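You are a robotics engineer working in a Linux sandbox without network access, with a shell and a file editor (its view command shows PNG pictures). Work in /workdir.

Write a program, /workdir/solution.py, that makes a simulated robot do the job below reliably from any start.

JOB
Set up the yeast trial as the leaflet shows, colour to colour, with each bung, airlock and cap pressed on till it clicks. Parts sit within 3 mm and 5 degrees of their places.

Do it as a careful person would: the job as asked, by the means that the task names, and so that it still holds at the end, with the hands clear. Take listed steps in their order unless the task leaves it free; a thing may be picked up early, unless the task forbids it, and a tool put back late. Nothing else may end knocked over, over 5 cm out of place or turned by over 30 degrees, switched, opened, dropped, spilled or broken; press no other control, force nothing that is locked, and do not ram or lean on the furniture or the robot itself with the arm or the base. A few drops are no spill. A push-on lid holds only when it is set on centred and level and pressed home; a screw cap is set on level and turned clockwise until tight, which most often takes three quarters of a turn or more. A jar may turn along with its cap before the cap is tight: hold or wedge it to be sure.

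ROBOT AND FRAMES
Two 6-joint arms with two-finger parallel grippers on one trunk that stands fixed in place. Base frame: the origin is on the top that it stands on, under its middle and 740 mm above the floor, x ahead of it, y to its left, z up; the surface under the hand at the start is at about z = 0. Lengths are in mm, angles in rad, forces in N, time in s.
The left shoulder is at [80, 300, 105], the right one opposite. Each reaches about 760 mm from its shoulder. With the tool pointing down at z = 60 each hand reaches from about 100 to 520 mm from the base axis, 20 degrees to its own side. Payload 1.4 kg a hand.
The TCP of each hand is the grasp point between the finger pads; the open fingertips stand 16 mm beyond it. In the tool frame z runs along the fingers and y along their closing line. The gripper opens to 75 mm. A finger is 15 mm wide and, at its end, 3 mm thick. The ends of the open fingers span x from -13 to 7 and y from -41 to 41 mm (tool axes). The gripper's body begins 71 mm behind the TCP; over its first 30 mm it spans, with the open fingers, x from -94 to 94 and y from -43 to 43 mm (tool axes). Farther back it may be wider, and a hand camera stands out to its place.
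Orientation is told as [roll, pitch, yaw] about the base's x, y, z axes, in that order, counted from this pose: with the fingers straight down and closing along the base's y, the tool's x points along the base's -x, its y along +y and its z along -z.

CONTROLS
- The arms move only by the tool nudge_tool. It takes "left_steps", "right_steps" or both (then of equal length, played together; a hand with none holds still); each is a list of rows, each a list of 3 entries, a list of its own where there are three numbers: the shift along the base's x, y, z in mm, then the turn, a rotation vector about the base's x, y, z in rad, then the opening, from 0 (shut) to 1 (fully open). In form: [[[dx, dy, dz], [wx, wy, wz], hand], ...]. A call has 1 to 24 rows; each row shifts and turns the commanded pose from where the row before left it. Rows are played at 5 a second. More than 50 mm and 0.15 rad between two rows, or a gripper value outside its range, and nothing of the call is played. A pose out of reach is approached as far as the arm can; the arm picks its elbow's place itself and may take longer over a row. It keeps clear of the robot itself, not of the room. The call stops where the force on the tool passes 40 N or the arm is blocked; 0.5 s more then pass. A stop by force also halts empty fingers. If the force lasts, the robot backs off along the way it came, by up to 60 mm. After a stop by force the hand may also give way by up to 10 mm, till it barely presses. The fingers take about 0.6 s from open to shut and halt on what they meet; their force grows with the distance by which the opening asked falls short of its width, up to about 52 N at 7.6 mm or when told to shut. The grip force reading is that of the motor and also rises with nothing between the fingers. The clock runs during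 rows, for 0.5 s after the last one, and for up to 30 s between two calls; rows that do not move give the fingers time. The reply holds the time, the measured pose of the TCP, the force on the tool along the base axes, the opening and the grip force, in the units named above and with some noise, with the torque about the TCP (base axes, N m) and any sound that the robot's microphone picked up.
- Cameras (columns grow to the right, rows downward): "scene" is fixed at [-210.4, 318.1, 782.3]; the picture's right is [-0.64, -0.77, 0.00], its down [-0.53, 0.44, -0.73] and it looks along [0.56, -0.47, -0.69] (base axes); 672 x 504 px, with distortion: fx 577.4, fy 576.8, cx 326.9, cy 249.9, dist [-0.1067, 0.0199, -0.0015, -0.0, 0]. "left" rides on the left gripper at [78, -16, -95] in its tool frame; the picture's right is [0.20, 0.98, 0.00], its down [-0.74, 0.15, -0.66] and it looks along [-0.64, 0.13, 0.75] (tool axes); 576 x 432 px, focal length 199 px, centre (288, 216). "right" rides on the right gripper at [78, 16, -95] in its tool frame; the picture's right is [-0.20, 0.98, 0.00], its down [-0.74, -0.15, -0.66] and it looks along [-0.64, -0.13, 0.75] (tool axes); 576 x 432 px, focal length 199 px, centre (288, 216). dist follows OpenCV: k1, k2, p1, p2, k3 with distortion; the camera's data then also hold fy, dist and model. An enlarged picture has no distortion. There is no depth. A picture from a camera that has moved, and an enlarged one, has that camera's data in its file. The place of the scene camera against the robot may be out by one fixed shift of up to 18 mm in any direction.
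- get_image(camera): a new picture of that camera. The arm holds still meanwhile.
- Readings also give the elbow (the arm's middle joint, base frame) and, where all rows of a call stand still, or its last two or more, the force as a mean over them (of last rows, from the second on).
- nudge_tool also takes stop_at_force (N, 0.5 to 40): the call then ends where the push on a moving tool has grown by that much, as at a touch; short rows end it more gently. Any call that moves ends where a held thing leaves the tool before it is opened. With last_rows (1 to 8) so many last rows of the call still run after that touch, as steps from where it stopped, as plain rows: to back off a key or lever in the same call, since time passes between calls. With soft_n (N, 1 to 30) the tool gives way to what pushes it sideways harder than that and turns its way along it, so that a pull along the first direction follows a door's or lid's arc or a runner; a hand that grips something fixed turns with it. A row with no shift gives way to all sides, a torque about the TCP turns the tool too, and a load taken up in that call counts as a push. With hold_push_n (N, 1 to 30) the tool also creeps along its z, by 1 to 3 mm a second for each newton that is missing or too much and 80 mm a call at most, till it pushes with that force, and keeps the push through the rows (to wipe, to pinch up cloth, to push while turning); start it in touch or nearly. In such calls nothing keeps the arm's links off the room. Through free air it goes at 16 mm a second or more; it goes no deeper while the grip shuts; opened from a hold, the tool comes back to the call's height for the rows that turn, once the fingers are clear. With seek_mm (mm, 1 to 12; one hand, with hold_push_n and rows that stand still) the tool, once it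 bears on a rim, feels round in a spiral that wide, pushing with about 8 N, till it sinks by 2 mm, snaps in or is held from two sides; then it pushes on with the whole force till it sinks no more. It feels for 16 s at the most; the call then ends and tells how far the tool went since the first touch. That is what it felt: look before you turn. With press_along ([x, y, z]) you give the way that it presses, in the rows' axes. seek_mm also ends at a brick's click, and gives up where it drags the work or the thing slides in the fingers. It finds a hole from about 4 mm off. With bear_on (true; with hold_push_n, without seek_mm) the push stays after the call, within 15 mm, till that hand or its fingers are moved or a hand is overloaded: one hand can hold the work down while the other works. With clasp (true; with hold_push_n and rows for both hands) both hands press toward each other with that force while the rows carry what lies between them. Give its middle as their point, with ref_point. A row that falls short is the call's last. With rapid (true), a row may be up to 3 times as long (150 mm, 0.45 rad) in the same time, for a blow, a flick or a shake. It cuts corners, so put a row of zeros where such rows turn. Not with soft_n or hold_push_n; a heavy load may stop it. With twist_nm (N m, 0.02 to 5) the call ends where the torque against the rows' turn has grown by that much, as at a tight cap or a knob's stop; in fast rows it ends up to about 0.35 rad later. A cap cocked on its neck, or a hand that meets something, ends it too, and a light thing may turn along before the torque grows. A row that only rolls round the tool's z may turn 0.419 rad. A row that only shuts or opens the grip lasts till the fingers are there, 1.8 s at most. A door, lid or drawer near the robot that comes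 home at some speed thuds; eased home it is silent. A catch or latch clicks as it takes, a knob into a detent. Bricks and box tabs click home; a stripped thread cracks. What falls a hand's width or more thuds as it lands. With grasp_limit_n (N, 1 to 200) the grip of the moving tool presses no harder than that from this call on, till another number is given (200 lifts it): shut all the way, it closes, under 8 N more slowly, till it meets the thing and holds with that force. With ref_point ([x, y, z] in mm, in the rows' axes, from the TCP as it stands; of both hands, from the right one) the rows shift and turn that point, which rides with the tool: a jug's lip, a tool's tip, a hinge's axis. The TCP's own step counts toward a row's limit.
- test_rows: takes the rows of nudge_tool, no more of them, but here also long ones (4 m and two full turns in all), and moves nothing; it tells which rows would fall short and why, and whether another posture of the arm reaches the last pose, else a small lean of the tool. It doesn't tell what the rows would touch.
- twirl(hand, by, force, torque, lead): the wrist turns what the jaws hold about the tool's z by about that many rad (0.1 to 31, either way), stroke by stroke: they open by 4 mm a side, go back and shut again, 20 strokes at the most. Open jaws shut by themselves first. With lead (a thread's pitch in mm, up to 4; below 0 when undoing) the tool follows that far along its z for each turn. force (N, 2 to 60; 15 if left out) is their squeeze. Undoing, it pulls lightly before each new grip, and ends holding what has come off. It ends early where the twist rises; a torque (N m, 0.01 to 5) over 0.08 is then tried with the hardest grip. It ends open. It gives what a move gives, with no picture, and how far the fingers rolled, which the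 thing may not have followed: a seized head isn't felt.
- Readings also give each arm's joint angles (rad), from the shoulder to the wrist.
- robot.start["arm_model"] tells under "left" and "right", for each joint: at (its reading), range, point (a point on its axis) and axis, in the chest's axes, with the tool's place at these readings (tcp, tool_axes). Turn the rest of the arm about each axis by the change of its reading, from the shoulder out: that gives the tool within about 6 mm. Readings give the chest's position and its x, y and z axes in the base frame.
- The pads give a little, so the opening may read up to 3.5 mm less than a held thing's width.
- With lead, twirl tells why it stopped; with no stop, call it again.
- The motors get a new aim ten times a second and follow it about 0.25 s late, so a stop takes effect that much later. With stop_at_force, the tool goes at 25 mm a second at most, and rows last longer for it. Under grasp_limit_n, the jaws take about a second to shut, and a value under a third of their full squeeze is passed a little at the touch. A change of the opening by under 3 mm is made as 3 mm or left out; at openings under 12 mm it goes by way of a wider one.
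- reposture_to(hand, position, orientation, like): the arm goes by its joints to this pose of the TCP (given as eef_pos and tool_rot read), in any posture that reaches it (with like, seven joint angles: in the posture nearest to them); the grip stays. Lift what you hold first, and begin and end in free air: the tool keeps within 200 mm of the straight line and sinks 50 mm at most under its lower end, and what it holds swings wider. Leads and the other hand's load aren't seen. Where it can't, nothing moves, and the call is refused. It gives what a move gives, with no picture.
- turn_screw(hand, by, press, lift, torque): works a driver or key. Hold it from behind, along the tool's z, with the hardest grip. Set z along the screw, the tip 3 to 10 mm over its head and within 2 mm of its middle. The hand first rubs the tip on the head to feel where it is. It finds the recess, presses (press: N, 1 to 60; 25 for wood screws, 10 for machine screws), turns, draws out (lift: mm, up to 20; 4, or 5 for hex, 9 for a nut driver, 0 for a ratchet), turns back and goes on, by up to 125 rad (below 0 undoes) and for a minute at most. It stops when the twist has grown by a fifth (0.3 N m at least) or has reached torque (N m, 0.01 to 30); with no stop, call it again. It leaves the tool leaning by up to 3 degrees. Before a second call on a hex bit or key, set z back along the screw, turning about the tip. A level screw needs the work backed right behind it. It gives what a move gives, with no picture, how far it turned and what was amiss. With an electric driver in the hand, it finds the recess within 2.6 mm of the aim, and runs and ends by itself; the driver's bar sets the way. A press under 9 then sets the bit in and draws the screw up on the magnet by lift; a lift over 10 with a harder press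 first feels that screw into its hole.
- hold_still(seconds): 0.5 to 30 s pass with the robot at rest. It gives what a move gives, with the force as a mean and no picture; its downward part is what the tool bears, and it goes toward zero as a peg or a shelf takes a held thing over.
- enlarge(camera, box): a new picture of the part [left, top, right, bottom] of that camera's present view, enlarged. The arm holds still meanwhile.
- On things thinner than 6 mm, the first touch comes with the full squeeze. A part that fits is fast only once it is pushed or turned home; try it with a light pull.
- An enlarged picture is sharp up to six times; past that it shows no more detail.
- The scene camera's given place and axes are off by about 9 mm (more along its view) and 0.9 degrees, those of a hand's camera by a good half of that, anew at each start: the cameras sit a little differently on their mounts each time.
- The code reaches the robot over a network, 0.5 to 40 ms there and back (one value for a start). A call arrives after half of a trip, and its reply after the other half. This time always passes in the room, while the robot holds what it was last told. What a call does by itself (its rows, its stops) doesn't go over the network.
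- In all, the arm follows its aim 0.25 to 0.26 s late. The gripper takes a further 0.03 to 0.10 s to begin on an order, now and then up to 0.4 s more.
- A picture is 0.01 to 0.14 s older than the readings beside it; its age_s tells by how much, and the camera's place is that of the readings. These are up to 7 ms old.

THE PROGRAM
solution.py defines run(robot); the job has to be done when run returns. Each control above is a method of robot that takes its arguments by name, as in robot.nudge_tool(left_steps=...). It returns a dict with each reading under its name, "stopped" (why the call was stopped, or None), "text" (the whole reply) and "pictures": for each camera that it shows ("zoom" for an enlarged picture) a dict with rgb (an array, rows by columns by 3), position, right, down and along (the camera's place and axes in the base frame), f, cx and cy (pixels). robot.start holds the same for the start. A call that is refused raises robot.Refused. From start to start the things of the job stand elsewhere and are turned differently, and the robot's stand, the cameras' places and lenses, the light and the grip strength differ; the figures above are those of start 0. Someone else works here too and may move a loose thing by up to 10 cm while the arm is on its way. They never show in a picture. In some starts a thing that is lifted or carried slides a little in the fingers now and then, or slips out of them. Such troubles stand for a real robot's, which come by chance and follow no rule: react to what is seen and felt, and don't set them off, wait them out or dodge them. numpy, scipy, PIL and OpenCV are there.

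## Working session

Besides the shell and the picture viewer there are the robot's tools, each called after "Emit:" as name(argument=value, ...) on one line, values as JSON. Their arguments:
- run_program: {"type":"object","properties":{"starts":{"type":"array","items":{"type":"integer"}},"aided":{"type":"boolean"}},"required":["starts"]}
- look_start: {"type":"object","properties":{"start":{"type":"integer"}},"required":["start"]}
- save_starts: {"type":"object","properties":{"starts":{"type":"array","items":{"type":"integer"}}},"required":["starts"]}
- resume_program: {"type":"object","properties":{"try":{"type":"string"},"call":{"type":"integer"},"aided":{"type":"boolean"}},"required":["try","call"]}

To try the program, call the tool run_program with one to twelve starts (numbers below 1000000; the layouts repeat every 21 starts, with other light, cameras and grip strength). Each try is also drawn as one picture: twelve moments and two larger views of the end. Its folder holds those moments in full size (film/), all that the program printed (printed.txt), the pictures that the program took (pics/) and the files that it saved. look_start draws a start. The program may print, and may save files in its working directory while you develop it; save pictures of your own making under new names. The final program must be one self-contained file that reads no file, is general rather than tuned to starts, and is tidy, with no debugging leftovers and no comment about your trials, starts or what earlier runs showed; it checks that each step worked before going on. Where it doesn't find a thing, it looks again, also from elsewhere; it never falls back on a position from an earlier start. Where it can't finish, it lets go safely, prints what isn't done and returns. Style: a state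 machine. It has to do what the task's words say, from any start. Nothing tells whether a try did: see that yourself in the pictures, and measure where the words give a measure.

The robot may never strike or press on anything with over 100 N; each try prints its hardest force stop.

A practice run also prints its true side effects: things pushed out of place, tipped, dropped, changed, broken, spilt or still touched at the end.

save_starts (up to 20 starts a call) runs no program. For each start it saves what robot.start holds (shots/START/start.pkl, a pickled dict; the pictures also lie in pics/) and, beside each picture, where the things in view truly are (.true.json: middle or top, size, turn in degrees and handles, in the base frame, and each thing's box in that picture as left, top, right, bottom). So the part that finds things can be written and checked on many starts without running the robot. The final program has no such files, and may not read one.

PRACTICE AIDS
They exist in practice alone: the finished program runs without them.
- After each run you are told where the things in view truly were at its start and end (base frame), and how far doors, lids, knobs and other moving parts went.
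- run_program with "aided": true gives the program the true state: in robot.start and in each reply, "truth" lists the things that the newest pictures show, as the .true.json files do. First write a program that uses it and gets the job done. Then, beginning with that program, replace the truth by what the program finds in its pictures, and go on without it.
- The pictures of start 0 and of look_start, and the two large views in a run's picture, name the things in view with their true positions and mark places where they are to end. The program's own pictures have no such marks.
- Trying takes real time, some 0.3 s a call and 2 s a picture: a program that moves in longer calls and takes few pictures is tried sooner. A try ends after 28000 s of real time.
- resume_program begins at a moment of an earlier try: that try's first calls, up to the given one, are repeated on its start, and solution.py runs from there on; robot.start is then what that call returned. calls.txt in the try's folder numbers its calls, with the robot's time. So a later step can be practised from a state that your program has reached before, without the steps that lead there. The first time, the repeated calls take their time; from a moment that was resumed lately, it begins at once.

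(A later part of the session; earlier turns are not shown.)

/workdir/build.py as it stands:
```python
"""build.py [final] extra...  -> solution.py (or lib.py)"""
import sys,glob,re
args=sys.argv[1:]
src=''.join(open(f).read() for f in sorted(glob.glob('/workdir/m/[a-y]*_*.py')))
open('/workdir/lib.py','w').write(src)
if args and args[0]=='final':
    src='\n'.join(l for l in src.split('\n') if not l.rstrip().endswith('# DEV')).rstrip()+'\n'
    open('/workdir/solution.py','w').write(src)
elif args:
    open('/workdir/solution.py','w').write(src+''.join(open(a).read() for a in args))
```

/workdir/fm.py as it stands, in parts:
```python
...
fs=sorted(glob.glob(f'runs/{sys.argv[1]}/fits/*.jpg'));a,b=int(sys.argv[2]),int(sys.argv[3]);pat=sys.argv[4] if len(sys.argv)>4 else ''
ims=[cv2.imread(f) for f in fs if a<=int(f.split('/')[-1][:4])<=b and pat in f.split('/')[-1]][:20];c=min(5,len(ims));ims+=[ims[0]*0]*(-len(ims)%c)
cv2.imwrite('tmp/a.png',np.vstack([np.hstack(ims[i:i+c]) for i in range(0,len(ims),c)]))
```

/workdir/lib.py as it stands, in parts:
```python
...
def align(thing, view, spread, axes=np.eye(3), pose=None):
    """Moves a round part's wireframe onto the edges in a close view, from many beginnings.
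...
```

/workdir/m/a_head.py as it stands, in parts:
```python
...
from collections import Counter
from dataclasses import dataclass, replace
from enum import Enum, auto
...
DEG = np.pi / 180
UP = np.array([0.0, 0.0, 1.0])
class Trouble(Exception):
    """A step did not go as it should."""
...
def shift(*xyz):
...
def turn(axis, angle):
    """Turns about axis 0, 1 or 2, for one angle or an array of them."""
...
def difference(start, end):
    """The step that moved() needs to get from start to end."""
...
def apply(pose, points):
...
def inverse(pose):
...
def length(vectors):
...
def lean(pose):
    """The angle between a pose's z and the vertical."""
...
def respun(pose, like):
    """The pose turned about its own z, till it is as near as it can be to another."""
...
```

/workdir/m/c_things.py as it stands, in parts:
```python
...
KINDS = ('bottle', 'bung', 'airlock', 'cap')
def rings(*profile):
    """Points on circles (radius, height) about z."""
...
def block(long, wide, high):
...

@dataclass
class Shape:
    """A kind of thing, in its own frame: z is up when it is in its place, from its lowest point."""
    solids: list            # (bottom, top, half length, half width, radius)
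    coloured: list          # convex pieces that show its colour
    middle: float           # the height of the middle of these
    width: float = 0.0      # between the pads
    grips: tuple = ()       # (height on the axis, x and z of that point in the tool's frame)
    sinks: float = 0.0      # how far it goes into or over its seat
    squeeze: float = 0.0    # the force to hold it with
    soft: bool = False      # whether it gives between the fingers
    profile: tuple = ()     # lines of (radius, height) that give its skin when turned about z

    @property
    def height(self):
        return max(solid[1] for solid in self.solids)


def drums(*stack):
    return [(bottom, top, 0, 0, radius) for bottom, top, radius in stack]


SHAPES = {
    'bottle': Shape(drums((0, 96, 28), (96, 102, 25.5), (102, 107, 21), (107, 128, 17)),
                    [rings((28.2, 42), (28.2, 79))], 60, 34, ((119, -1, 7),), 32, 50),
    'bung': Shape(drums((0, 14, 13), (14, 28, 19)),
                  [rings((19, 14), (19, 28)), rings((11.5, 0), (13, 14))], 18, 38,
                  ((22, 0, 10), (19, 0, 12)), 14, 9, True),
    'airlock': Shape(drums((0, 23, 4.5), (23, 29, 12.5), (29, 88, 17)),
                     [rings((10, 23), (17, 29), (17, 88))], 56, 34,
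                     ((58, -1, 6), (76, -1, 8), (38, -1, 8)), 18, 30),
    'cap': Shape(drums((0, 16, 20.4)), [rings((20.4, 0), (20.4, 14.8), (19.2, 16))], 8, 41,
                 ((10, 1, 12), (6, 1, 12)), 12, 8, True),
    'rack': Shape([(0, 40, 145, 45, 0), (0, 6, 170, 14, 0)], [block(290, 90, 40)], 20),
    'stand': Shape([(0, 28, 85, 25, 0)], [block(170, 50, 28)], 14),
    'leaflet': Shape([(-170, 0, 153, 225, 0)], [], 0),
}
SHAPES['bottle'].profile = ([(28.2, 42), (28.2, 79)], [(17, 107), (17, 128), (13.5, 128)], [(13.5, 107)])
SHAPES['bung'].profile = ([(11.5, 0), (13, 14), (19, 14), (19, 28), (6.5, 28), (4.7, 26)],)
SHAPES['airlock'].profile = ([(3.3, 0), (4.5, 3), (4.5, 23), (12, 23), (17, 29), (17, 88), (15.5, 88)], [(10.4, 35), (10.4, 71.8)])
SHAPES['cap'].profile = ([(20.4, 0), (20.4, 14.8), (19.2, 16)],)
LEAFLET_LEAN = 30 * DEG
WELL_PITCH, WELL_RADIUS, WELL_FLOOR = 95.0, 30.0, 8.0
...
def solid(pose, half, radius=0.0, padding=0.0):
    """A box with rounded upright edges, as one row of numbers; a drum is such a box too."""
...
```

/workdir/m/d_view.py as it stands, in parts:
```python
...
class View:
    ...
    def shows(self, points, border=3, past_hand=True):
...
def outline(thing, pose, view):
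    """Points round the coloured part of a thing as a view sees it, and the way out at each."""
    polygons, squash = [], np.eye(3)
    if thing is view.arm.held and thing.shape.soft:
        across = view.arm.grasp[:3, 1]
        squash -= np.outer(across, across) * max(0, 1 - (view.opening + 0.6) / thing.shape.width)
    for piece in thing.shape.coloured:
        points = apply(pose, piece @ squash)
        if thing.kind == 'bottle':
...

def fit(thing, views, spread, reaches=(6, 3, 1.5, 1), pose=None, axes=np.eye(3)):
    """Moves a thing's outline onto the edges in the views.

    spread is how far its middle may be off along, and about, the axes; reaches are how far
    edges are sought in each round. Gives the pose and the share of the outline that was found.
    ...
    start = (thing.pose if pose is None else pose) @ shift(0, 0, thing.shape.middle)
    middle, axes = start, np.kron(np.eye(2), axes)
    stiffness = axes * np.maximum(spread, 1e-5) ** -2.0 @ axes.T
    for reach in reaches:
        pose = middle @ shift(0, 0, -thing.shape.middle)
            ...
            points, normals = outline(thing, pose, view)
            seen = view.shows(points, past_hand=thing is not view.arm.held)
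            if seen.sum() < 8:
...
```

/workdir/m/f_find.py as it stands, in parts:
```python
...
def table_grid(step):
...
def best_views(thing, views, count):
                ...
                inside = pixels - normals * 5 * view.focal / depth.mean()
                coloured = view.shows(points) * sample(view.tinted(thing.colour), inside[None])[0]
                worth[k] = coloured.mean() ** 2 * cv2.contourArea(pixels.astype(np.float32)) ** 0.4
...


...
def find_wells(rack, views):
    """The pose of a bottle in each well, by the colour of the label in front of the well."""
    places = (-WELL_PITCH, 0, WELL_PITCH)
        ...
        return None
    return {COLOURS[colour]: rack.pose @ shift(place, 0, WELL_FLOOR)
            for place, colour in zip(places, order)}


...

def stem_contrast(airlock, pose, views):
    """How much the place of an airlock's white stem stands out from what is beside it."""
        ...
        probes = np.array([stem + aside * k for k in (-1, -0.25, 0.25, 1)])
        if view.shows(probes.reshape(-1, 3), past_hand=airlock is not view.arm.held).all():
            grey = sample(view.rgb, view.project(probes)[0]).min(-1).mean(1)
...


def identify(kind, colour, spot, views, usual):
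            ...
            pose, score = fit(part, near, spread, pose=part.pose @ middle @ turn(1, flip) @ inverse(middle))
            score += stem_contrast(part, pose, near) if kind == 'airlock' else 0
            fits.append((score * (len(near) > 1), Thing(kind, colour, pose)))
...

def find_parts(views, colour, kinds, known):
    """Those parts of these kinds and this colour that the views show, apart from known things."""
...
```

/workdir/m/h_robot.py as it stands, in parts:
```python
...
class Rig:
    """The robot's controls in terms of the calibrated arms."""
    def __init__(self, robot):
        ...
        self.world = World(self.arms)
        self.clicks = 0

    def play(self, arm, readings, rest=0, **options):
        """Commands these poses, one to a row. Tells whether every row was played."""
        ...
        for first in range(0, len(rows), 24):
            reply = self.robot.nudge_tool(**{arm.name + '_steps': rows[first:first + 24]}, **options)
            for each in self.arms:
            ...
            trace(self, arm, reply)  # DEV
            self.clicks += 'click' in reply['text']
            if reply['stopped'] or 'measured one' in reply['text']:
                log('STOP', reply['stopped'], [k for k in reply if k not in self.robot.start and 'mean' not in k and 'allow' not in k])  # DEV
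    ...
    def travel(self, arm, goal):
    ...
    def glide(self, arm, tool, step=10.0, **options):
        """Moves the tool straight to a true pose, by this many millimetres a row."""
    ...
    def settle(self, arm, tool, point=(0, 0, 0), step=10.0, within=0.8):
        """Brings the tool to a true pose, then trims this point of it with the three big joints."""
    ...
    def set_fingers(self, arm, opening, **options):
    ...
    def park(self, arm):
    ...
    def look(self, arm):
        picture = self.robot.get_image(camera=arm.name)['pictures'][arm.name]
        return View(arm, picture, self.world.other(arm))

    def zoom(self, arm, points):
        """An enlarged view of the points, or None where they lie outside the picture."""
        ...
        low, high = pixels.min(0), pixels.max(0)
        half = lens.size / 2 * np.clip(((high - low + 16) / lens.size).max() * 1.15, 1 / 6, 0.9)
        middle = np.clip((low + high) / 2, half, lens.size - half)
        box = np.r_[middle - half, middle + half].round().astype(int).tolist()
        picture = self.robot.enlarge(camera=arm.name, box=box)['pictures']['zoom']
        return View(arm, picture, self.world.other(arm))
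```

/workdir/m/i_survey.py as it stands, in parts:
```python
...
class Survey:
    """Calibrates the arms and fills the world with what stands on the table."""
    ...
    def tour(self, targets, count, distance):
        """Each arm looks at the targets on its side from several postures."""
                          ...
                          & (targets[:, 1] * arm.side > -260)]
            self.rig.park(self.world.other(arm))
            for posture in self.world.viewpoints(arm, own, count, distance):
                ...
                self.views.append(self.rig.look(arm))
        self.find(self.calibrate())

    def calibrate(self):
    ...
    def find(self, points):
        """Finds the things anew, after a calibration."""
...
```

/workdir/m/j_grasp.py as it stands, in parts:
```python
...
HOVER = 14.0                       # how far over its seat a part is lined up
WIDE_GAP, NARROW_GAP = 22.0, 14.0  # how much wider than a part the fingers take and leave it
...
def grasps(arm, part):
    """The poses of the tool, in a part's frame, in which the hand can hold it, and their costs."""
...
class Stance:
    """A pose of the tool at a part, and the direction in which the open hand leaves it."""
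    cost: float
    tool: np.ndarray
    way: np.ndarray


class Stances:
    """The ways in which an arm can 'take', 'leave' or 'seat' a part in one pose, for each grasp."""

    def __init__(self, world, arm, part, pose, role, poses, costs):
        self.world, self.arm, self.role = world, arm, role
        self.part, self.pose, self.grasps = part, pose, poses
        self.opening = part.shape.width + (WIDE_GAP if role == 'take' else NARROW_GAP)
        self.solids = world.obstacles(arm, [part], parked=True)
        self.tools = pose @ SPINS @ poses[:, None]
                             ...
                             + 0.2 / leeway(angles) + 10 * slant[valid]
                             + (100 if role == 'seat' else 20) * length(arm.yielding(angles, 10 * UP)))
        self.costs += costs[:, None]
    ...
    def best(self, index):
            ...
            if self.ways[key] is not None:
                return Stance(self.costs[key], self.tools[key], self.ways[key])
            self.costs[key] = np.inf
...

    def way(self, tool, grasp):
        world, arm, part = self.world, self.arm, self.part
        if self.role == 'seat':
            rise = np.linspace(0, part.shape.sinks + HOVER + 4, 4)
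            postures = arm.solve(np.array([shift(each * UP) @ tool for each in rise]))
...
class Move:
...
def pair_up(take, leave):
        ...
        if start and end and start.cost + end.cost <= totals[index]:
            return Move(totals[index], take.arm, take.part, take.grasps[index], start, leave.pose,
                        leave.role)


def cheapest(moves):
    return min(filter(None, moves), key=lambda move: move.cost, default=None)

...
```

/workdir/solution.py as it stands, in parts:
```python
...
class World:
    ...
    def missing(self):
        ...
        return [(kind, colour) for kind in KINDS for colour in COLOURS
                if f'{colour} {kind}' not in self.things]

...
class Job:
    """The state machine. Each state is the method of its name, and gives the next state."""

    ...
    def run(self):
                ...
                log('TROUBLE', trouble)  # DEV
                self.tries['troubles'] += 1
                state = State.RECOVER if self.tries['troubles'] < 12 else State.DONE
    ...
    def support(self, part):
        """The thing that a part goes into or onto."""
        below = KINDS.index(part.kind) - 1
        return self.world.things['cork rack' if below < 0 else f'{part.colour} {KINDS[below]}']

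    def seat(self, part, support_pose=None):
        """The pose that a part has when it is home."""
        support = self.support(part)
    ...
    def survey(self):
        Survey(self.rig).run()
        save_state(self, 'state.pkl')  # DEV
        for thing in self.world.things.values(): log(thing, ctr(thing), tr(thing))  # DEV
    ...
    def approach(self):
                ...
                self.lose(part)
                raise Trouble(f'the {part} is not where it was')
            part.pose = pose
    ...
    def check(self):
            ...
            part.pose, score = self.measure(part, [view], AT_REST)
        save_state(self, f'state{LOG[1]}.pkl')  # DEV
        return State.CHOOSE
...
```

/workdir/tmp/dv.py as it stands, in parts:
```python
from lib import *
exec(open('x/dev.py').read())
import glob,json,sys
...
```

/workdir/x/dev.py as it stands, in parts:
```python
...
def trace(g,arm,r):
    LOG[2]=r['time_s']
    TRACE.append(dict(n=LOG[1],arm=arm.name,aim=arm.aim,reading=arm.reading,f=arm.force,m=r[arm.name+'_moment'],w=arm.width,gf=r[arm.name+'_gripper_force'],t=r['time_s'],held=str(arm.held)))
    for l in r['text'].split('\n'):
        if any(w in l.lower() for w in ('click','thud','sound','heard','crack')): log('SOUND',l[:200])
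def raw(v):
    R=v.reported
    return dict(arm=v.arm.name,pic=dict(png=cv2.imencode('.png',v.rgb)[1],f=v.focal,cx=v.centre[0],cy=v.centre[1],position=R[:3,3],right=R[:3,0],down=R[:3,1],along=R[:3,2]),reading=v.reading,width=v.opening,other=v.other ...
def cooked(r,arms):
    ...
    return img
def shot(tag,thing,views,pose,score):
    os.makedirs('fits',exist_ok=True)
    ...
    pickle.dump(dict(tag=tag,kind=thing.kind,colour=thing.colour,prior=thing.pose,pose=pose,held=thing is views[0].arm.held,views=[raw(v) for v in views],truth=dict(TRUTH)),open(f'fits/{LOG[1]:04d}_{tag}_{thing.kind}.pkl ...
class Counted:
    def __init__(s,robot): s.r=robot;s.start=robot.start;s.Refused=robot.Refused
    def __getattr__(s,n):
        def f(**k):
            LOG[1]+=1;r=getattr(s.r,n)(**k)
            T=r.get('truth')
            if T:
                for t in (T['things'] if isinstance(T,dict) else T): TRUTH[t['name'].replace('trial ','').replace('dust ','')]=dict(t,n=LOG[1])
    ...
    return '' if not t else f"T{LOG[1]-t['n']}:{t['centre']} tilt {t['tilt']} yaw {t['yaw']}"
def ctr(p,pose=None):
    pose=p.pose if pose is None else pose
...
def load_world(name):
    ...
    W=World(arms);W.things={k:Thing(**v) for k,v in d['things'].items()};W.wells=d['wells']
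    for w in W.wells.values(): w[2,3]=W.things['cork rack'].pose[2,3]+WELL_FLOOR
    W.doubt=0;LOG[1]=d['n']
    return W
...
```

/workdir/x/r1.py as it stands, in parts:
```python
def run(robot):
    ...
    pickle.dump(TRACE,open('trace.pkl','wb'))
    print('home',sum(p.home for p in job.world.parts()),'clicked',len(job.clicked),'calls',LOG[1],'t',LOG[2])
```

View /workdir/tmp/a.png

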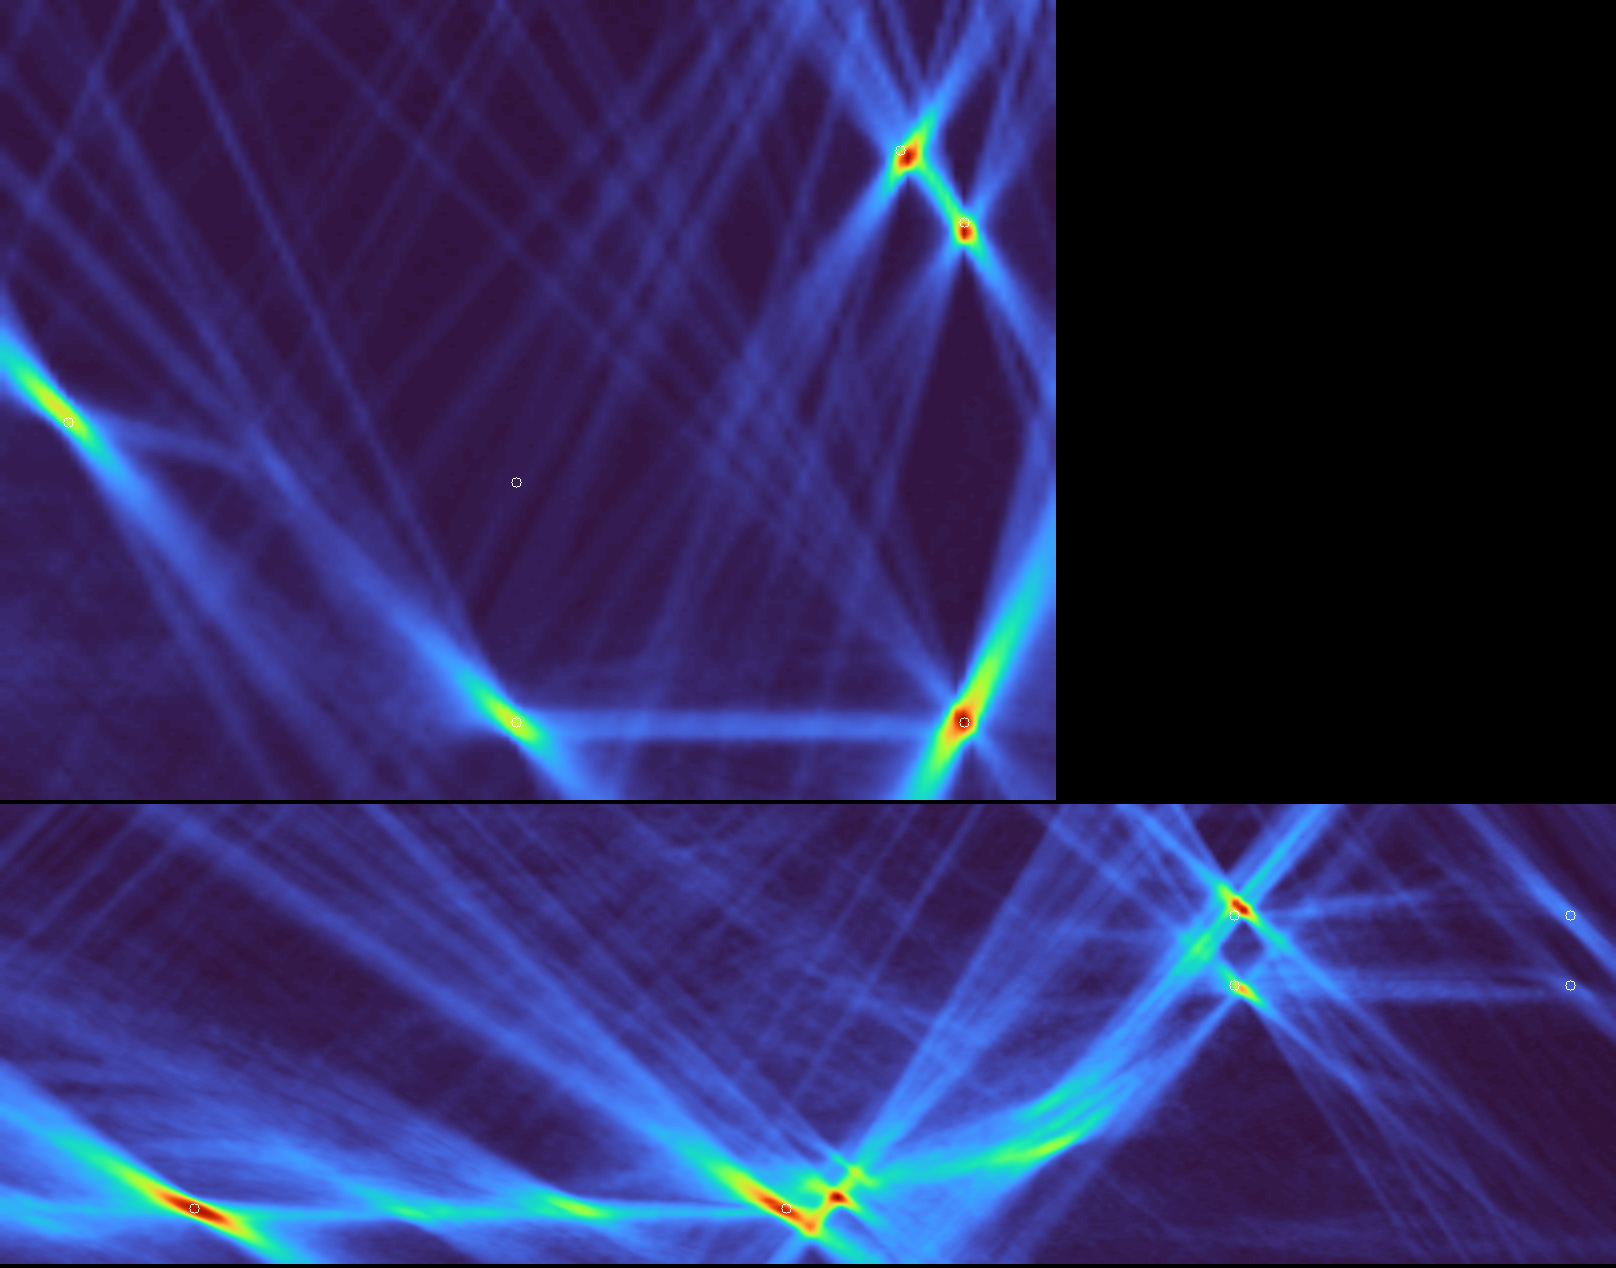

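```bash
cd /workdir && python3 - <<'E'
import re
p='m/c_things.py';s=open(p).read()
a=s.index("@dataclass\nclass Shape");b=s.index("LEAFLET_LEAN =")
s=s[:a]+'''@dataclass
class Shape:
    """A kind of thing, in its own frame: z is up when it is in its place, from its lowest point."""
    solids: list            # (bottom, top, half length, half width, radius)
    coloured: list          # convex pieces that show its colour
    middle: float           # the height of the middle of these
    profile: tuple = ()     # lines of (radius, height) along which a round part shows edges
    width: float = 0.0      # between the pads
    grips: tuple = ()       # (height on the axis, x and z of that point in the tool's frame)
    squeeze: float = 0.0    # the force to hold it with
    soft: bool = False      # whether it gives between the fingers
    sinks: float = 0.0      # how far it goes into or over its seat
    catch: float = 0.0      # how far short of that it rests before it is pressed
    tips: float = 0.0       # the opening with which the fingertips press on its top

    @property
    def height(self):
        return max(solid[1] for solid in self.solids)


def drums(*stack):
    return [(bottom, top, 0, 0, radius) for bottom, top, radius in stack]


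SHAPES = {
    'bottle': Shape(
        drums((0, 96, 28), (96, 102, 25.5), (102, 107, 21), (107, 128, 17)),
        [rings((28.2, 42), (28.2, 79))], 60,
        ([(28.3, 42.2), (28.3, 78.6)], [(27.6, 82.2)], [(13.2, 107.5)],
         [(17.1, 107.5), (17.1, 128), (13.2, 128)]),
        width=34, grips=((119, -1, 7),), squeeze=50, sinks=32),
    'bung': Shape(
        drums((0, 14, 13), (14, 28, 19)),
        [rings((19, 14), (19, 28)), rings((11.5, 0), (13, 14))], 18,
        ([(11.4, 0)], [(19, 14), (19, 28), (6.8, 28), (4.9, 26.2)]),
        width=38, grips=((22, 0, 10), (19, 0, 12)), squeeze=9, soft=True,
        sinks=14, catch=5, tips=19),
    'airlock': Shape(
        drums((0, 23, 4.5), (23, 29, 12.5), (29, 88, 17)),
        [rings((10, 23), (17, 29), (17, 88))], 56,
        ([(3.3, 0), (4.5, 3), (4.5, 23), (12, 23), (17, 29), (17, 88), (15.5, 88)],
         [(10.4, 35), (10.4, 71.8)]),
        width=34, grips=((58, -1, 6), (76, -1, 8), (38, -1, 8)), squeeze=40,
        sinks=23, catch=5, tips=29.5),
    'cap': Shape(
        drums((0, 16, 20.4)),
        [rings((20.4, 0), (20.4, 14.8), (19.2, 16))], 8,
        ([(20.4, 0), (20.4, 14.8), (19.2, 16)],),
        width=41, grips=((10, 1, 12), (6, 1, 12)), squeeze=8, soft=True,
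        sinks=12, catch=5, tips=19),
    'rack': Shape([(0, 40, 145, 45, 0), (0, 6, 170, 14, 0)], [block(290, 90, 40)], 20),
    'stand': Shape([(0, 28, 85, 25, 0)], [block(170, 50, 28)], 14),
    'leaflet': Shape([(-170, 0, 153, 225, 0)], [], 0),
}
'''+s[b:]
open(p,'w').write(s)

p='m/d_view.py';s=open(p).read()
s=s.replace("""    polygons, squash = [], np.eye(3)
    if thing is view.arm.held and thing.shape.soft:
        across = view.arm.grasp[:3, 1]
        squash -= np.outer(across, across) * max(0, 1 - (view.opening + 0.6) / thing.shape.width)
""","    polygons = []\n").replace("apply(pose, piece @ squash)","apply(pose, piece)")
s=s.replace("pose=None, axes=np.eye(3)):","pose=None):").replace("along, and about, the axes; reaches","along, and about, the base's axes; reaches")
s=s.replace("""    middle, axes = start, np.kron(np.eye(2), axes)
    stiffness = axes * np.maximum(spread, 1e-5) ** -2.0 @ axes.T
""","""    middle, stiffness = start, np.diag(np.maximum(spread, 1e-5) ** -2.0)
""").replace("view.shows(points, past_hand=thing is not view.arm.held)","view.shows(points)")
open(p,'w').write(s)
p='m/f_find.py';s=open(p).read()
s=s.replace("view.shows(probes.reshape(-1, 3), past_hand=airlock is not view.arm.held)","view.shows(probes.reshape(-1, 3))").replace("def stem_contrast(airlock, pose, views)","def stem_contrast(pose, views)").replace("stem_contrast(part, pose, near)","stem_contrast(pose, near)")
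open(p,'w').write(s)

p='m/h_robot.py';s=open(p).read()
s=s.replace("""        self.clicks = 0

""",'''        self.snaps = 0

    def call(self, control, **arguments):
        """Uses one of the robot's controls, and listens for parts that snap home."""
        try:
            reply = getattr(self.robot, control)(**arguments)
        except self.robot.Refused as refusal:
            raise Trouble(f'a call was refused: {refusal}') from refusal
        self.snaps += any('snap' in line or 'click' in line
                          for line in reply['text'].splitlines() if line.startswith('heard'))
        return reply

''')
s=s.replace("self.robot.nudge_tool(**{","self.call('nudge_tool', **{").replace("            self.clicks += 'click' in reply['text']\n","")
s=s.replace("self.robot.get_image(camera","self.call('get_image', camera").replace("self.robot.enlarge(camera","self.call('enlarge', camera")
open(p,'w').write(s)

p='m/j_grasp.py';s=open(p).read()
s=s.replace('''@dataclass
class Stance:''','''def touches(part):
    """The poses of the tool, in a part's frame, in which the fingertips press on its top."""
    tilts = np.arange(10, 81, 10) * DEG
    return shift(0, 0, part.shape.height) @ turn(1, np.pi - tilts) @ shift(-6, 0, -16)


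@dataclass
class Stance:''')
s=s.replace("""'take', 'leave' or 'seat' a part in one pose, for each grasp.""","""'take', 'leave', 'seat' or 'press' a part in one pose.""")
s=s.replace("""        self.opening = part.shape.width + (WIDE_GAP if role == 'take' else NARROW_GAP)
""","""        self.opening = {'take': part.shape.width + WIDE_GAP,
                        'press': part.shape.tips}.get(role, part.shape.width + NARROW_GAP)
        self.pushes = role in ('seat', 'press')
""").replace("(100 if role == 'seat' else 20)","(100 if self.pushes else 20)").replace("        if self.role == 'seat':\n","        if self.pushes:\n")
s=s.replace('''    def way(self, tool, grasp):''','''    def cheapest(self):
        """The cheapest stance with any of the grasps, or None."""
        return cheapest(map(self.best, range(len(self.grasps))))

    def way(self, tool, grasp):''')
s=s.replace("""def cheapest(moves):
    return min(filter(None, moves), key=lambda move: move.cost, default=None)""","""def cheapest(choices):
    return min(filter(None, choices), key=lambda choice: choice.cost, default=None)""")
s=s.replace("    cost: float\n    tool: np.ndarray\n    way: np.ndarray","    cost: float\n    arm: Arm\n    tool: np.ndarray\n    way: np.ndarray").replace("Stance(self.costs[key], self.tools[key]","Stance(self.costs[key], self.arm, self.tools[key]")
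s=s.replace("""    cost: float
    arm: Arm
    part: Thing
    grasp: np.ndarray
""","""    cost: float
    part: Thing
""").replace("""Move(totals[index], take.arm, take.part, take.grasps[index], start, leave.pose,
                        leave.role)""","Move(totals[index], take.part, start, leave.pose, leave.role)")
open(p,'w').write(s)
E
grep -n "heard" runs/01[89]*/log.txt | head -5
cat > m/k_job.py <<'E'


# ---------------------------------------------------------------- the job

# How far a part may be from where it is expected: along, and about, the base's or the tool's axes.
AT_REST = np.array([5, 5, 2, 1.5 * DEG, 1.5 * DEG, 6 * DEG])
IN_HAND = np.array([4, 1.2, 4, 1.5 * DEG, 8 * DEG, 1.5 * DEG])
IN_STACK = np.array([3, 3, 2, DEG, DEG, 0])
JUST_SET = np.array([3, 3, 4, 4 * DEG, 4 * DEG, 0])
RACK_SPREAD = np.array([3, 3, 1, 0, 0, 0.5 * DEG])
FOUND = 0.3  # the share of its edges that shows a thing to be there
TRIES = 7    # for each part


class State(Enum):
    SURVEY = auto()
    CHOOSE = auto()
    APPROACH = auto()
    GRIP = auto()
    CARRY = auto()
    LINE_UP = auto()
    INSERT = auto()
    SET_DOWN = auto()
    RELEASE = auto()
    CHECK = auto()
    PRESS = auto()
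    SEARCH = auto()
    RECOVER = auto()
    FINISH = auto()
    DONE = auto()


class Job:
    """The state machine. Each state is the method of its name, and gives the next state."""

    def __init__(self, robot):
        self.rig = Rig(robot)
        self.world = self.rig.world
        self.arm = self.rig.arms[0]
        self.part = self.move = self.target = None
        self.snapped = False
        self.tries, self.last_seen = Counter(), {}

    def run(self):
        state = State.SURVEY
        while state is not State.DONE:
            log(state.name, self.part or '')  # DEV
            try:
                state = getattr(self, state.name.lower())()
            except Trouble as trouble:
                log('TROUBLE', trouble)  # DEV
                self.tries['troubles'] += 1
                if state is State.FINISH:
                    state = State.DONE
                elif state is State.SURVEY or self.tries['troubles'] > 25:
                    state = State.FINISH
                else:
                    state = State.RECOVER

    # ------------------------------------------------------------ helpers

    def support(self, part):
        """The thing that a part goes into or onto."""
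        below = KINDS.index(part.kind) - 1
        return self.world.things.get('cork rack' if below < 0 else f'{part.colour} {KINDS[below]}')

    def seat(self, part):
        """The pose that a part has when it is home."""
        support = self.support(part)
        if part.kind == 'bottle':
            return support.pose @ self.world.wells[part.colour]
        return support.pose @ shift(0, 0, support.shape.height - part.shape.sinks)

    def measure(self, thing, spread, axes=np.eye(3)):
        """Looks closely at a thing and corrects its pose. Tells whether it was seen."""
        if thing.kind == 'rack':
            view = self.rig.look(self.arm)
            pose, score = fit(thing, [view], RACK_SPREAD, SEARCH[3:])
        else:
            view = self.rig.zoom(self.arm, apply(thing.pose, rings(*sum(thing.shape.profile, []))))
            pose, score = align(thing, view, spread, axes) if view else (thing.pose, 0.0)
        shot('m', thing, view, pose, score)  # DEV
        log('   measure', thing, score, ctr(thing, pose), 'd', difference(thing.pose, pose)[:3], tr(thing))  # DEV
        if score > FOUND:
            thing.pose = pose
        return score > FOUND

    def holding(self):
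        return -12 < self.arm.width - self.part.shape.width < 4

    def check_grasp(self):
        """Makes sure that the part is in the hand, and sees how it lies there."""
        arm, part = self.arm, self.part
        if not self.holding():
            raise Trouble(f'the {part} is not between the fingers')
        self.measure(part, IN_HAND, arm.tool()[:3, :3])
        arm.grasp = inverse(part.pose) @ arm.tool()

    def hold_at(self, height, step=10.0, within=0.8):
        """Brings the held part, and above all its lower end, to a height over its target."""
        grasp = self.arm.grasp
        self.rig.settle(self.arm, shift(height * UP) @ self.target @ grasp, inverse(grasp)[:3, 3],
                        step, within)

    def push_home(self, tool, bias):
        """Pushes straight down from a pose of the tool, harder and harder, till there is a snap."""
        rig, arm, snaps = self.rig, self.arm, self.rig.snaps
        for push in range(6, 43, 4):
            sunk = min(0, arm.tool()[2, 3] - tool[2, 3])
            free = rig.glide(arm, shift(sunk * UP) @ tool, 3, push=push, bias=bias)
            off = difference(tool, arm.tool())  # DEV
            log('   push', push, 'off', off[:3], off[3:] / DEG, 'F', arm.force, 'w', arm.width, tr(self.part))  # DEV
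            if rig.snaps > snaps or not free:
                break
        self.snapped |= rig.snaps > snaps

    def withdraw(self):
        """Takes the hand straight away from where it is. Tells whether it had a free way."""
        arm = self.arm
        way = self.world.way_out(arm, arm.tool(), arm.width, self.world.obstacles(arm),
                                 arm.held and (arm.held, arm.grasp))
        return self.rig.glide(arm, shift(STAND_OFF * (UP if way is None else way)) @ arm.tool())

    def lose(self, part):
        self.last_seen[str(part)] = part.middle * (1, 1, 0)
        self.world.things.pop(str(part), None)

    # ------------------------------------------------------------ states

    def survey(self):
        Survey(self.rig).run()
        save_state(self, 'state.pkl')  # DEV
        for thing in self.world.things.values(): log(thing, ctr(thing), tr(thing))  # DEV
        return State.CHOOSE

    def choose(self):
        """Picks the next move, keeping to the leaflet's order of the kinds of parts."""
        world = self.world
        save_state(self, f'state{LOG[1]}.pkl')  # DEV
        if any(self.tries[f'{colour} {kind}'] < TRIES for kind, colour in world.missing()):
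            return State.SEARCH
        world.doubt = 0
        for kind in KINDS:
            due = [part for part in world.parts() if part.kind == kind and not part.home
                   and self.tries[str(part)] < TRIES and self.support(part)
                   and (kind == 'bottle' or self.support(part).home)]
            self.move = cheapest(plan_move(world, part, self.seat(part)) for part in due)
            if self.move:
                self.part, self.arm, self.snapped = self.move.part, self.move.take.arm, False
                self.tries[str(self.part)] += 1
                self.tries['line-ups'] = self.tries['presses'] = 0
                grasp = inverse(self.part.pose) @ self.move.take.tool  # DEV
                log('   move', self.part, self.arm.name, self.move.role, self.move.cost, 'tilt', np.arctan2(length(grasp[:2, 2]) * np.sign(grasp[2, 0] * -1), -grasp[2, 2]) / DEG, self.arm.solve(self.move.take.tool) / DEG)  # DEV
                return State.APPROACH
        return State.FINISH

    def approach(self):
        rig, arm, part, take = self.rig, self.arm, self.part, self.move.take
        rig.park(self.world.other(arm))
        arm.opening = part.shape.width + WIDE_GAP
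        rig.travel(arm, arm.solve(shift(STAND_OFF * take.way) @ take.tool))
        grasp = inverse(part.pose) @ take.tool
        for share in (1, 0.5):
            rig.settle(arm, shift(share * STAND_OFF * take.way) @ part.pose @ grasp, within=3)
            if not self.measure(part, AT_REST):
                self.lose(part)
                raise Trouble(f'the {part} is not where it was')
        take.tool = part.pose @ grasp
        return State.GRIP

    def grip(self):
        rig, arm, part = self.rig, self.arm, self.part
        rig.settle(arm, self.move.take.tool, step=6, within=1.3)
        rig.set_fingers(arm, 0, grasp_limit_n=part.shape.squeeze)
        log('   grip', arm.width, rig.reply[arm.name + '_gripper_force'], arm.force)  # DEV
        if not self.holding():
            raise Trouble(f'the fingers missed the {part}')
        arm.held, arm.grasp = part, inverse(part.pose) @ arm.tool()
        if not self.withdraw():
            raise Trouble(f'the {part} did not come away')
        self.check_grasp()
        return State.CARRY

    def carry(self):
        arm, part, move = self.arm, self.part, self.move
        stance = Stances(self.world, arm, part, move.goal, move.role, arm.grasp[None]).cheapest()
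        if stance is None:
            raise Trouble(f'the {part} cannot be put there the way it is held')
        self.target = stance.tool @ inverse(arm.grasp)
        rise = HOVER + (part.shape.sinks if move.role == 'seat' else 10)
        log('   stance', stance.cost, arm.solve(stance.tool) / DEG)  # DEV
        self.rig.travel(arm, arm.solve(shift(rise * UP) @ stance.tool))
        return State.LINE_UP if move.role == 'seat' else State.SET_DOWN

    def line_up(self):
        part = self.part
        self.tries['line-ups'] += 1
        for gap in (HOVER, 7):
            self.hold_at(part.shape.sinks + gap, within=2)
            self.check_grasp()
            self.measure(self.support(part), IN_STACK)
            self.target = respun(self.seat(part), self.target)
        self.hold_at(part.shape.sinks + 3, 5)
        return State.INSERT

    def insert(self):
        """Lowers the part onto its catch. A hard one is pushed home in the grip."""
        rig, arm, part, shape = self.rig, self.arm, self.part, self.part.shape
        bias = arm.bias()
        for height in (shape.sinks - 6, shape.catch):
            free = rig.glide(arm, shift(height * UP) @ self.target @ arm.grasp, 3)
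            miss = difference(shift(height * UP) @ self.target, part.pose)
            log('   in', miss[:3], miss[3:] / DEG, 'F', arm.force, 'w', arm.width, tr(part))  # DEV
            if not free or miss[2] > 3.5:
                if self.tries['line-ups'] < 3:
                    return State.LINE_UP
                raise Trouble(f'the {part} does not go in')
        if shape.catch and not shape.soft:
            self.push_home(shift(shape.catch * UP) @ self.target @ arm.grasp, bias)
        rig.glide(arm, arm.tool(), bias=bias)
        return State.RELEASE

    def set_down(self):
        self.check_grasp()
        self.hold_at(8, within=2)
        self.rig.glide(self.arm, shift(-1.5 * UP) @ self.target @ self.arm.grasp, 3)
        return State.RELEASE

    def release(self):
        rig, arm, part = self.rig, self.arm, self.part
        arm.held = None
        rig.set_fingers(arm, part.shape.width + NARROW_GAP)
        part.pose = shift(part.shape.catch * UP * (self.move.role == 'seat' and not self.snapped)) @ self.target
        self.withdraw()
        return State.CHECK

    def check(self):
        """Sees whether the part lies where it was put, is still to be pressed, or is home."""
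        part = self.part
        if not self.measure(part, JUST_SET if self.move.role == 'seat' else AT_REST):
            self.lose(part)
        elif self.move.role == 'seat':
            self.measure(self.support(part), IN_STACK)
            off = inverse(self.seat(part)) @ part.pose
            log('   check', off[:3, 3], lean(off) / DEG, self.snapped)  # DEV
            if length(off[:2, 3]) < 4 and lean(off) < 10 * DEG and off[2, 3] < part.shape.catch + 5:
                if self.snapped or not part.shape.catch:
                    part.home = True
                elif self.tries['presses'] < 3:
                    return State.PRESS
        return State.CHOOSE

    def press(self):
        """Presses on the part's top with the fingertips."""
        rig, arm, part = self.rig, self.arm, self.part
        self.tries['presses'] += 1
        top = shift(apply(part.pose, part.shape.height * UP)[0] - part.shape.height * UP)
        stance = Stances(self.world, arm, part, top, 'press', touches(part)).cheapest()
        if stance is None:
            raise Trouble(f'the top of the {part} is out of reach')
        log('   stance', stance.cost, arm.solve(stance.tool) / DEG)  # DEV
        arm.opening = part.shape.tips
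        rig.travel(arm, arm.solve(shift(25 * UP) @ stance.tool))
        rig.settle(arm, shift(4 * UP) @ stance.tool, (6, 0, 16), within=1)
        bias = arm.bias()
        self.push_home(stance.tool, bias)
        rig.glide(arm, shift(30 * UP) @ stance.tool, bias=bias)
        part.pose = shift(-part.shape.catch * self.snapped * UP) @ part.pose
        return State.CHECK

    def recover(self):
        """Frees the hand after trouble: it puts down what it still holds, or opens, and rises."""
        rig, arm, part, world = self.rig, self.arm, self.part, self.world
        if arm.held and self.holding():
            self.withdraw()
            self.check_grasp()
            for pose in resting_places(world, part, lean(part.pose) > 45 * DEG or part.kind == 'airlock'):
                if Stances(world, arm, part, pose, 'leave', arm.grasp[None]).cheapest():
                    self.move = replace(self.move, goal=pose, role='leave')
                    return State.CARRY
            return State.FINISH
        if arm.opening == 0:
            arm.held = None
            self.lose(part)
            rig.set_fingers(arm, part.shape.width + WIDE_GAP)
        for _ in range(3):
            if arm.tool()[2, 3] < 150:
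                self.withdraw()
        return State.CHOOSE

    def search(self):
        """Looks for a missing part, in widening circles round the place where it was last seen."""
        rig, world = self.rig, self.world
        kind, colour = min(world.missing(), key=lambda each: self.tries[f'{each[1]} {each[0]}'])
        name, views = f'{colour} {kind}', []
        world.doubt = world.missing_height()
        table = table_grid(40).reshape(-1, 3)
        away = length(table - self.last_seen.get(name, np.zeros(3)))
        for radius, count in ((110, 3), (300, 5), (2000, 10)):
            targets = table[away < radius]
            for arm in world.arms:
                own = targets[targets[:, 1] * arm.side > 0]
                if len(own) >= len(targets) / 3:
                    views += rig.tour(arm, own, count, 220)
            for part in find_parts(views, colour, [kind], world.things.values()):
                world.things[name] = part
                log('   found', part, ctr(part), tr(part))  # DEV
                return State.CHOOSE
        self.tries[name] += TRIES // 2 + 1
        return State.CHOOSE

    def finish(self):
        for arm in self.world.arms:
            self.rig.park(arm)
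        return State.DONE
E
python3 - <<'E'
p='m/h_robot.py';s=open(p).read()
s=s.replace('''    def zoom(self''','''    def tour(self, arm, targets, count, distance):
        """Views of the targets from as many of this number of postures as the arm gets to."""
        views = []
        self.park(self.world.other(arm))
        for posture in self.world.viewpoints(arm, targets, count, distance):
            with suppress(Trouble):
                self.travel(arm, posture)
                views.append(self.look(arm))
        return views

    def zoom(self''')
s=s.replace("""        half = lens.size / 2 * np.clip(((high - low + 16) / lens.size).max() * 1.15, 1 / 6, 0.9)""","""        half = lens.size / 2 * np.clip(((high - low + 24) / lens.size).max() * 1.1, 1 / 6, 0.9)""")
open(p,'w').write(s)
p='m/a_head.py';s=open(p).read()
s=s.replace("from dataclasses","from contextlib import suppress\nfrom dataclasses");open(p,'w').write(s)
p='m/i_survey.py';s=open(p).read()
a=s.index("            self.rig.park(self.world.other(arm))");b=s.index("        self.find(self.calibrate())")
s=s[:a]+"            self.views += self.rig.tour(arm, own, count, distance)\n"+s[b:]
open(p,'w').write(s)
p='m/f_find.py';s=open(p).read()
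s=s.replace("The pose of a bottle in each well, by","The pose of a bottle in each well, in the rack's frame, by").replace("""rack.pose @ shift(place, 0, WELL_FLOOR)
            for place""","shift(place, 0, WELL_FLOOR) for place");open(p,'w').write(s)
p='m/j_grasp.py';s=open(p).read()
s=s.replace("role, poses, costs):\n","role, poses, costs=None):\n        costs = np.zeros(len(poses)) if costs is None else costs\n",1)
open(p,'w').write(s)
p='x/dev.py';s=open(p).read()
a=s.index("def shot(");b=s.index("class Counted")
s=s[:a]+'''def shot(tag,thing,v,pose,score):
    if v is None: return
    os.makedirs('fits',exist_ok=True)
    im=cv2.resize(crop(thing,v,300,pose,tint=False),(340,255)) if thing.kind=='rack' else wire(thing,v,pose,255)
    cv2.putText(im,f'{LOG[1]} {thing} {score:.2f}',(2,12),0,.45,(255,255,255),1);cv2.imwrite(f'fits/{LOG[1]:04d}_{tag}_{thing.kind}.jpg',im)
    h=v.arm.held
    pickle.dump(dict(tag=tag,kind=thing.kind,colour=thing.colour,prior=thing.pose,pose=pose,score=score,held=thing is h,load=h and (h.kind,h.colour,h.pose),views=[raw(v)],truth=dict(TRUTH)),open(f'fits/{LOG[1]:04d}_{tag}_{thing.kind}.pkl','wb'))
'''+s[b:]
s=s.replace("    for w in W.wells.values(): w[2,3]=W.things['cork rack'].pose[2,3]+WELL_FLOOR\n","    if abs(list(W.wells.values())[0][1,3])+abs(list(W.wells.values())[1][1,3])>1e-6: W.wells={k:shift(round((inverse(W.things['cork rack'].pose)@w)[0,3]),0,WELL_FLOOR) for k,w in W.wells.items()}\n")
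s=s.replace("    for l in r['text'].split('\\n'):\n        if any(w in l.lower() for w in ('click','thud','sound','heard','crack')): log('SOUND',l[:200])\n","")
s=s.replace("            T=r.get('truth')\n","            for l in r['text'].split('\\n'):\n                if any(w in l.lower() for w in ('click','thud','sound','heard','crack')): log('SOUND',l[:200])\n            T=r.get('truth')\n")
open(p,'w').write(s)
p='x/r1.py';s=open(p).read()
s=s.replace("'clicked',len(job.clicked)","'snaps',job.rig.snaps,'troubles',job.tries['troubles']");open(p,'w').write(s)
E
sed -i 's/\[:20\];c=min(5/[:25];c=min(5/' fm.py
python3 build.py x/dev.py x/r1.py && python3 -m pyflakes solution.py 2>&1 | head; cat resume.txt; git add -A >/dev/null 2>&1; git commit -qm wireframe; cat .gitignore
```

```text
runs/018_start1/log.txt:151:[428 514s] SOUND heard: thud
runs/018_start1/log.txt:186:[474 557s] SOUND heard: snap
runs/019_start1/log.txt:41:[365 441s] SOUND heard: snap
runs/019_start1/log.txt:54:[384 458s] SOUND heard: snap
python3.13: No module named pyflakes
/workdir/runs/016_start1/state234.pkl
runs
shots
pics
tmp
__pycache__bash: git: command not found
```

Emit:
resume_program(try="016_start1", call=234, aided=true)

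```text
start 1: the program ran to its end; ended at 772 s after 415 calls; force stops 4, the hardest at 53 N; side effects: al bung yellow is still touched; picture: runs/020_start1/film.png
truly, at the start (base frame, mm): red trial bottle middle [516.0, 386.0, 64.0], turned -146.0 degrees; yellow trial bottle middle [497.0, 33.0, 64.0], turned -107.0 degrees; blue trial bottle middle [170.0, 42.0, 64.0], turned 61.0 degrees; red bung middle [423.0, 197.0, 14.0], turned -18.0 degrees; red airlock middle [379.0, -209.0, 17.0], turned -94.0 degrees; red dust cap middle [217.0, -69.0, 8.0], turned 32.0 degrees; yellow bung middle [320.0, 320.0, 14.0], turned 117.0 degrees; yellow airlock middle [226.0, -321.0, 17.0], turned 173.0 degrees; yellow dust cap middle [492.0, -137.0, 8.0], turned -133.0 degrees; blue bung middle [241.0, 343.0, 14.0], turned 56.0 degrees; blue airlock middle [372.0, -285.0, 17.0], turned -60.0 degrees; blue dust cap middle [578.0, -441.0, 8.0], turned -72.0 degrees; airlock stand middle [450.0, -290.0, 14.0], turned -90.0 degrees; leaflet middle [650.0, -23.0, 133.0], turned -90.0 degrees
truly, at the end (base frame, mm): yellow trial bottle middle [369.0, 1.0, 72.0], turned -141.0 degrees; blue trial bottle middle [371.0, -95.0, 72.0], turned 23.0 degrees; red airlock middle [379.0, -209.0, 17.0], turned -94.0 degrees; yellow bung middle [193.0, 593.0, 386.0], turned 88.0 degrees; yellow airlock middle [226.0, -321.0, 17.0], turned 173.0 degrees; yellow dust cap middle [492.0, -137.0, 8.0], turned -133.0 degrees; blue bung middle [372.0, -95.0, 136.0], turned -101.0 degrees; blue airlock middle [372.0, -285.0, 17.0], turned -60.0 degrees; blue dust cap middle [578.0, -441.0, 8.0], turned -72.0 degrees
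home 4 snaps 1 troubles 5 calls 649 t 772.5
```

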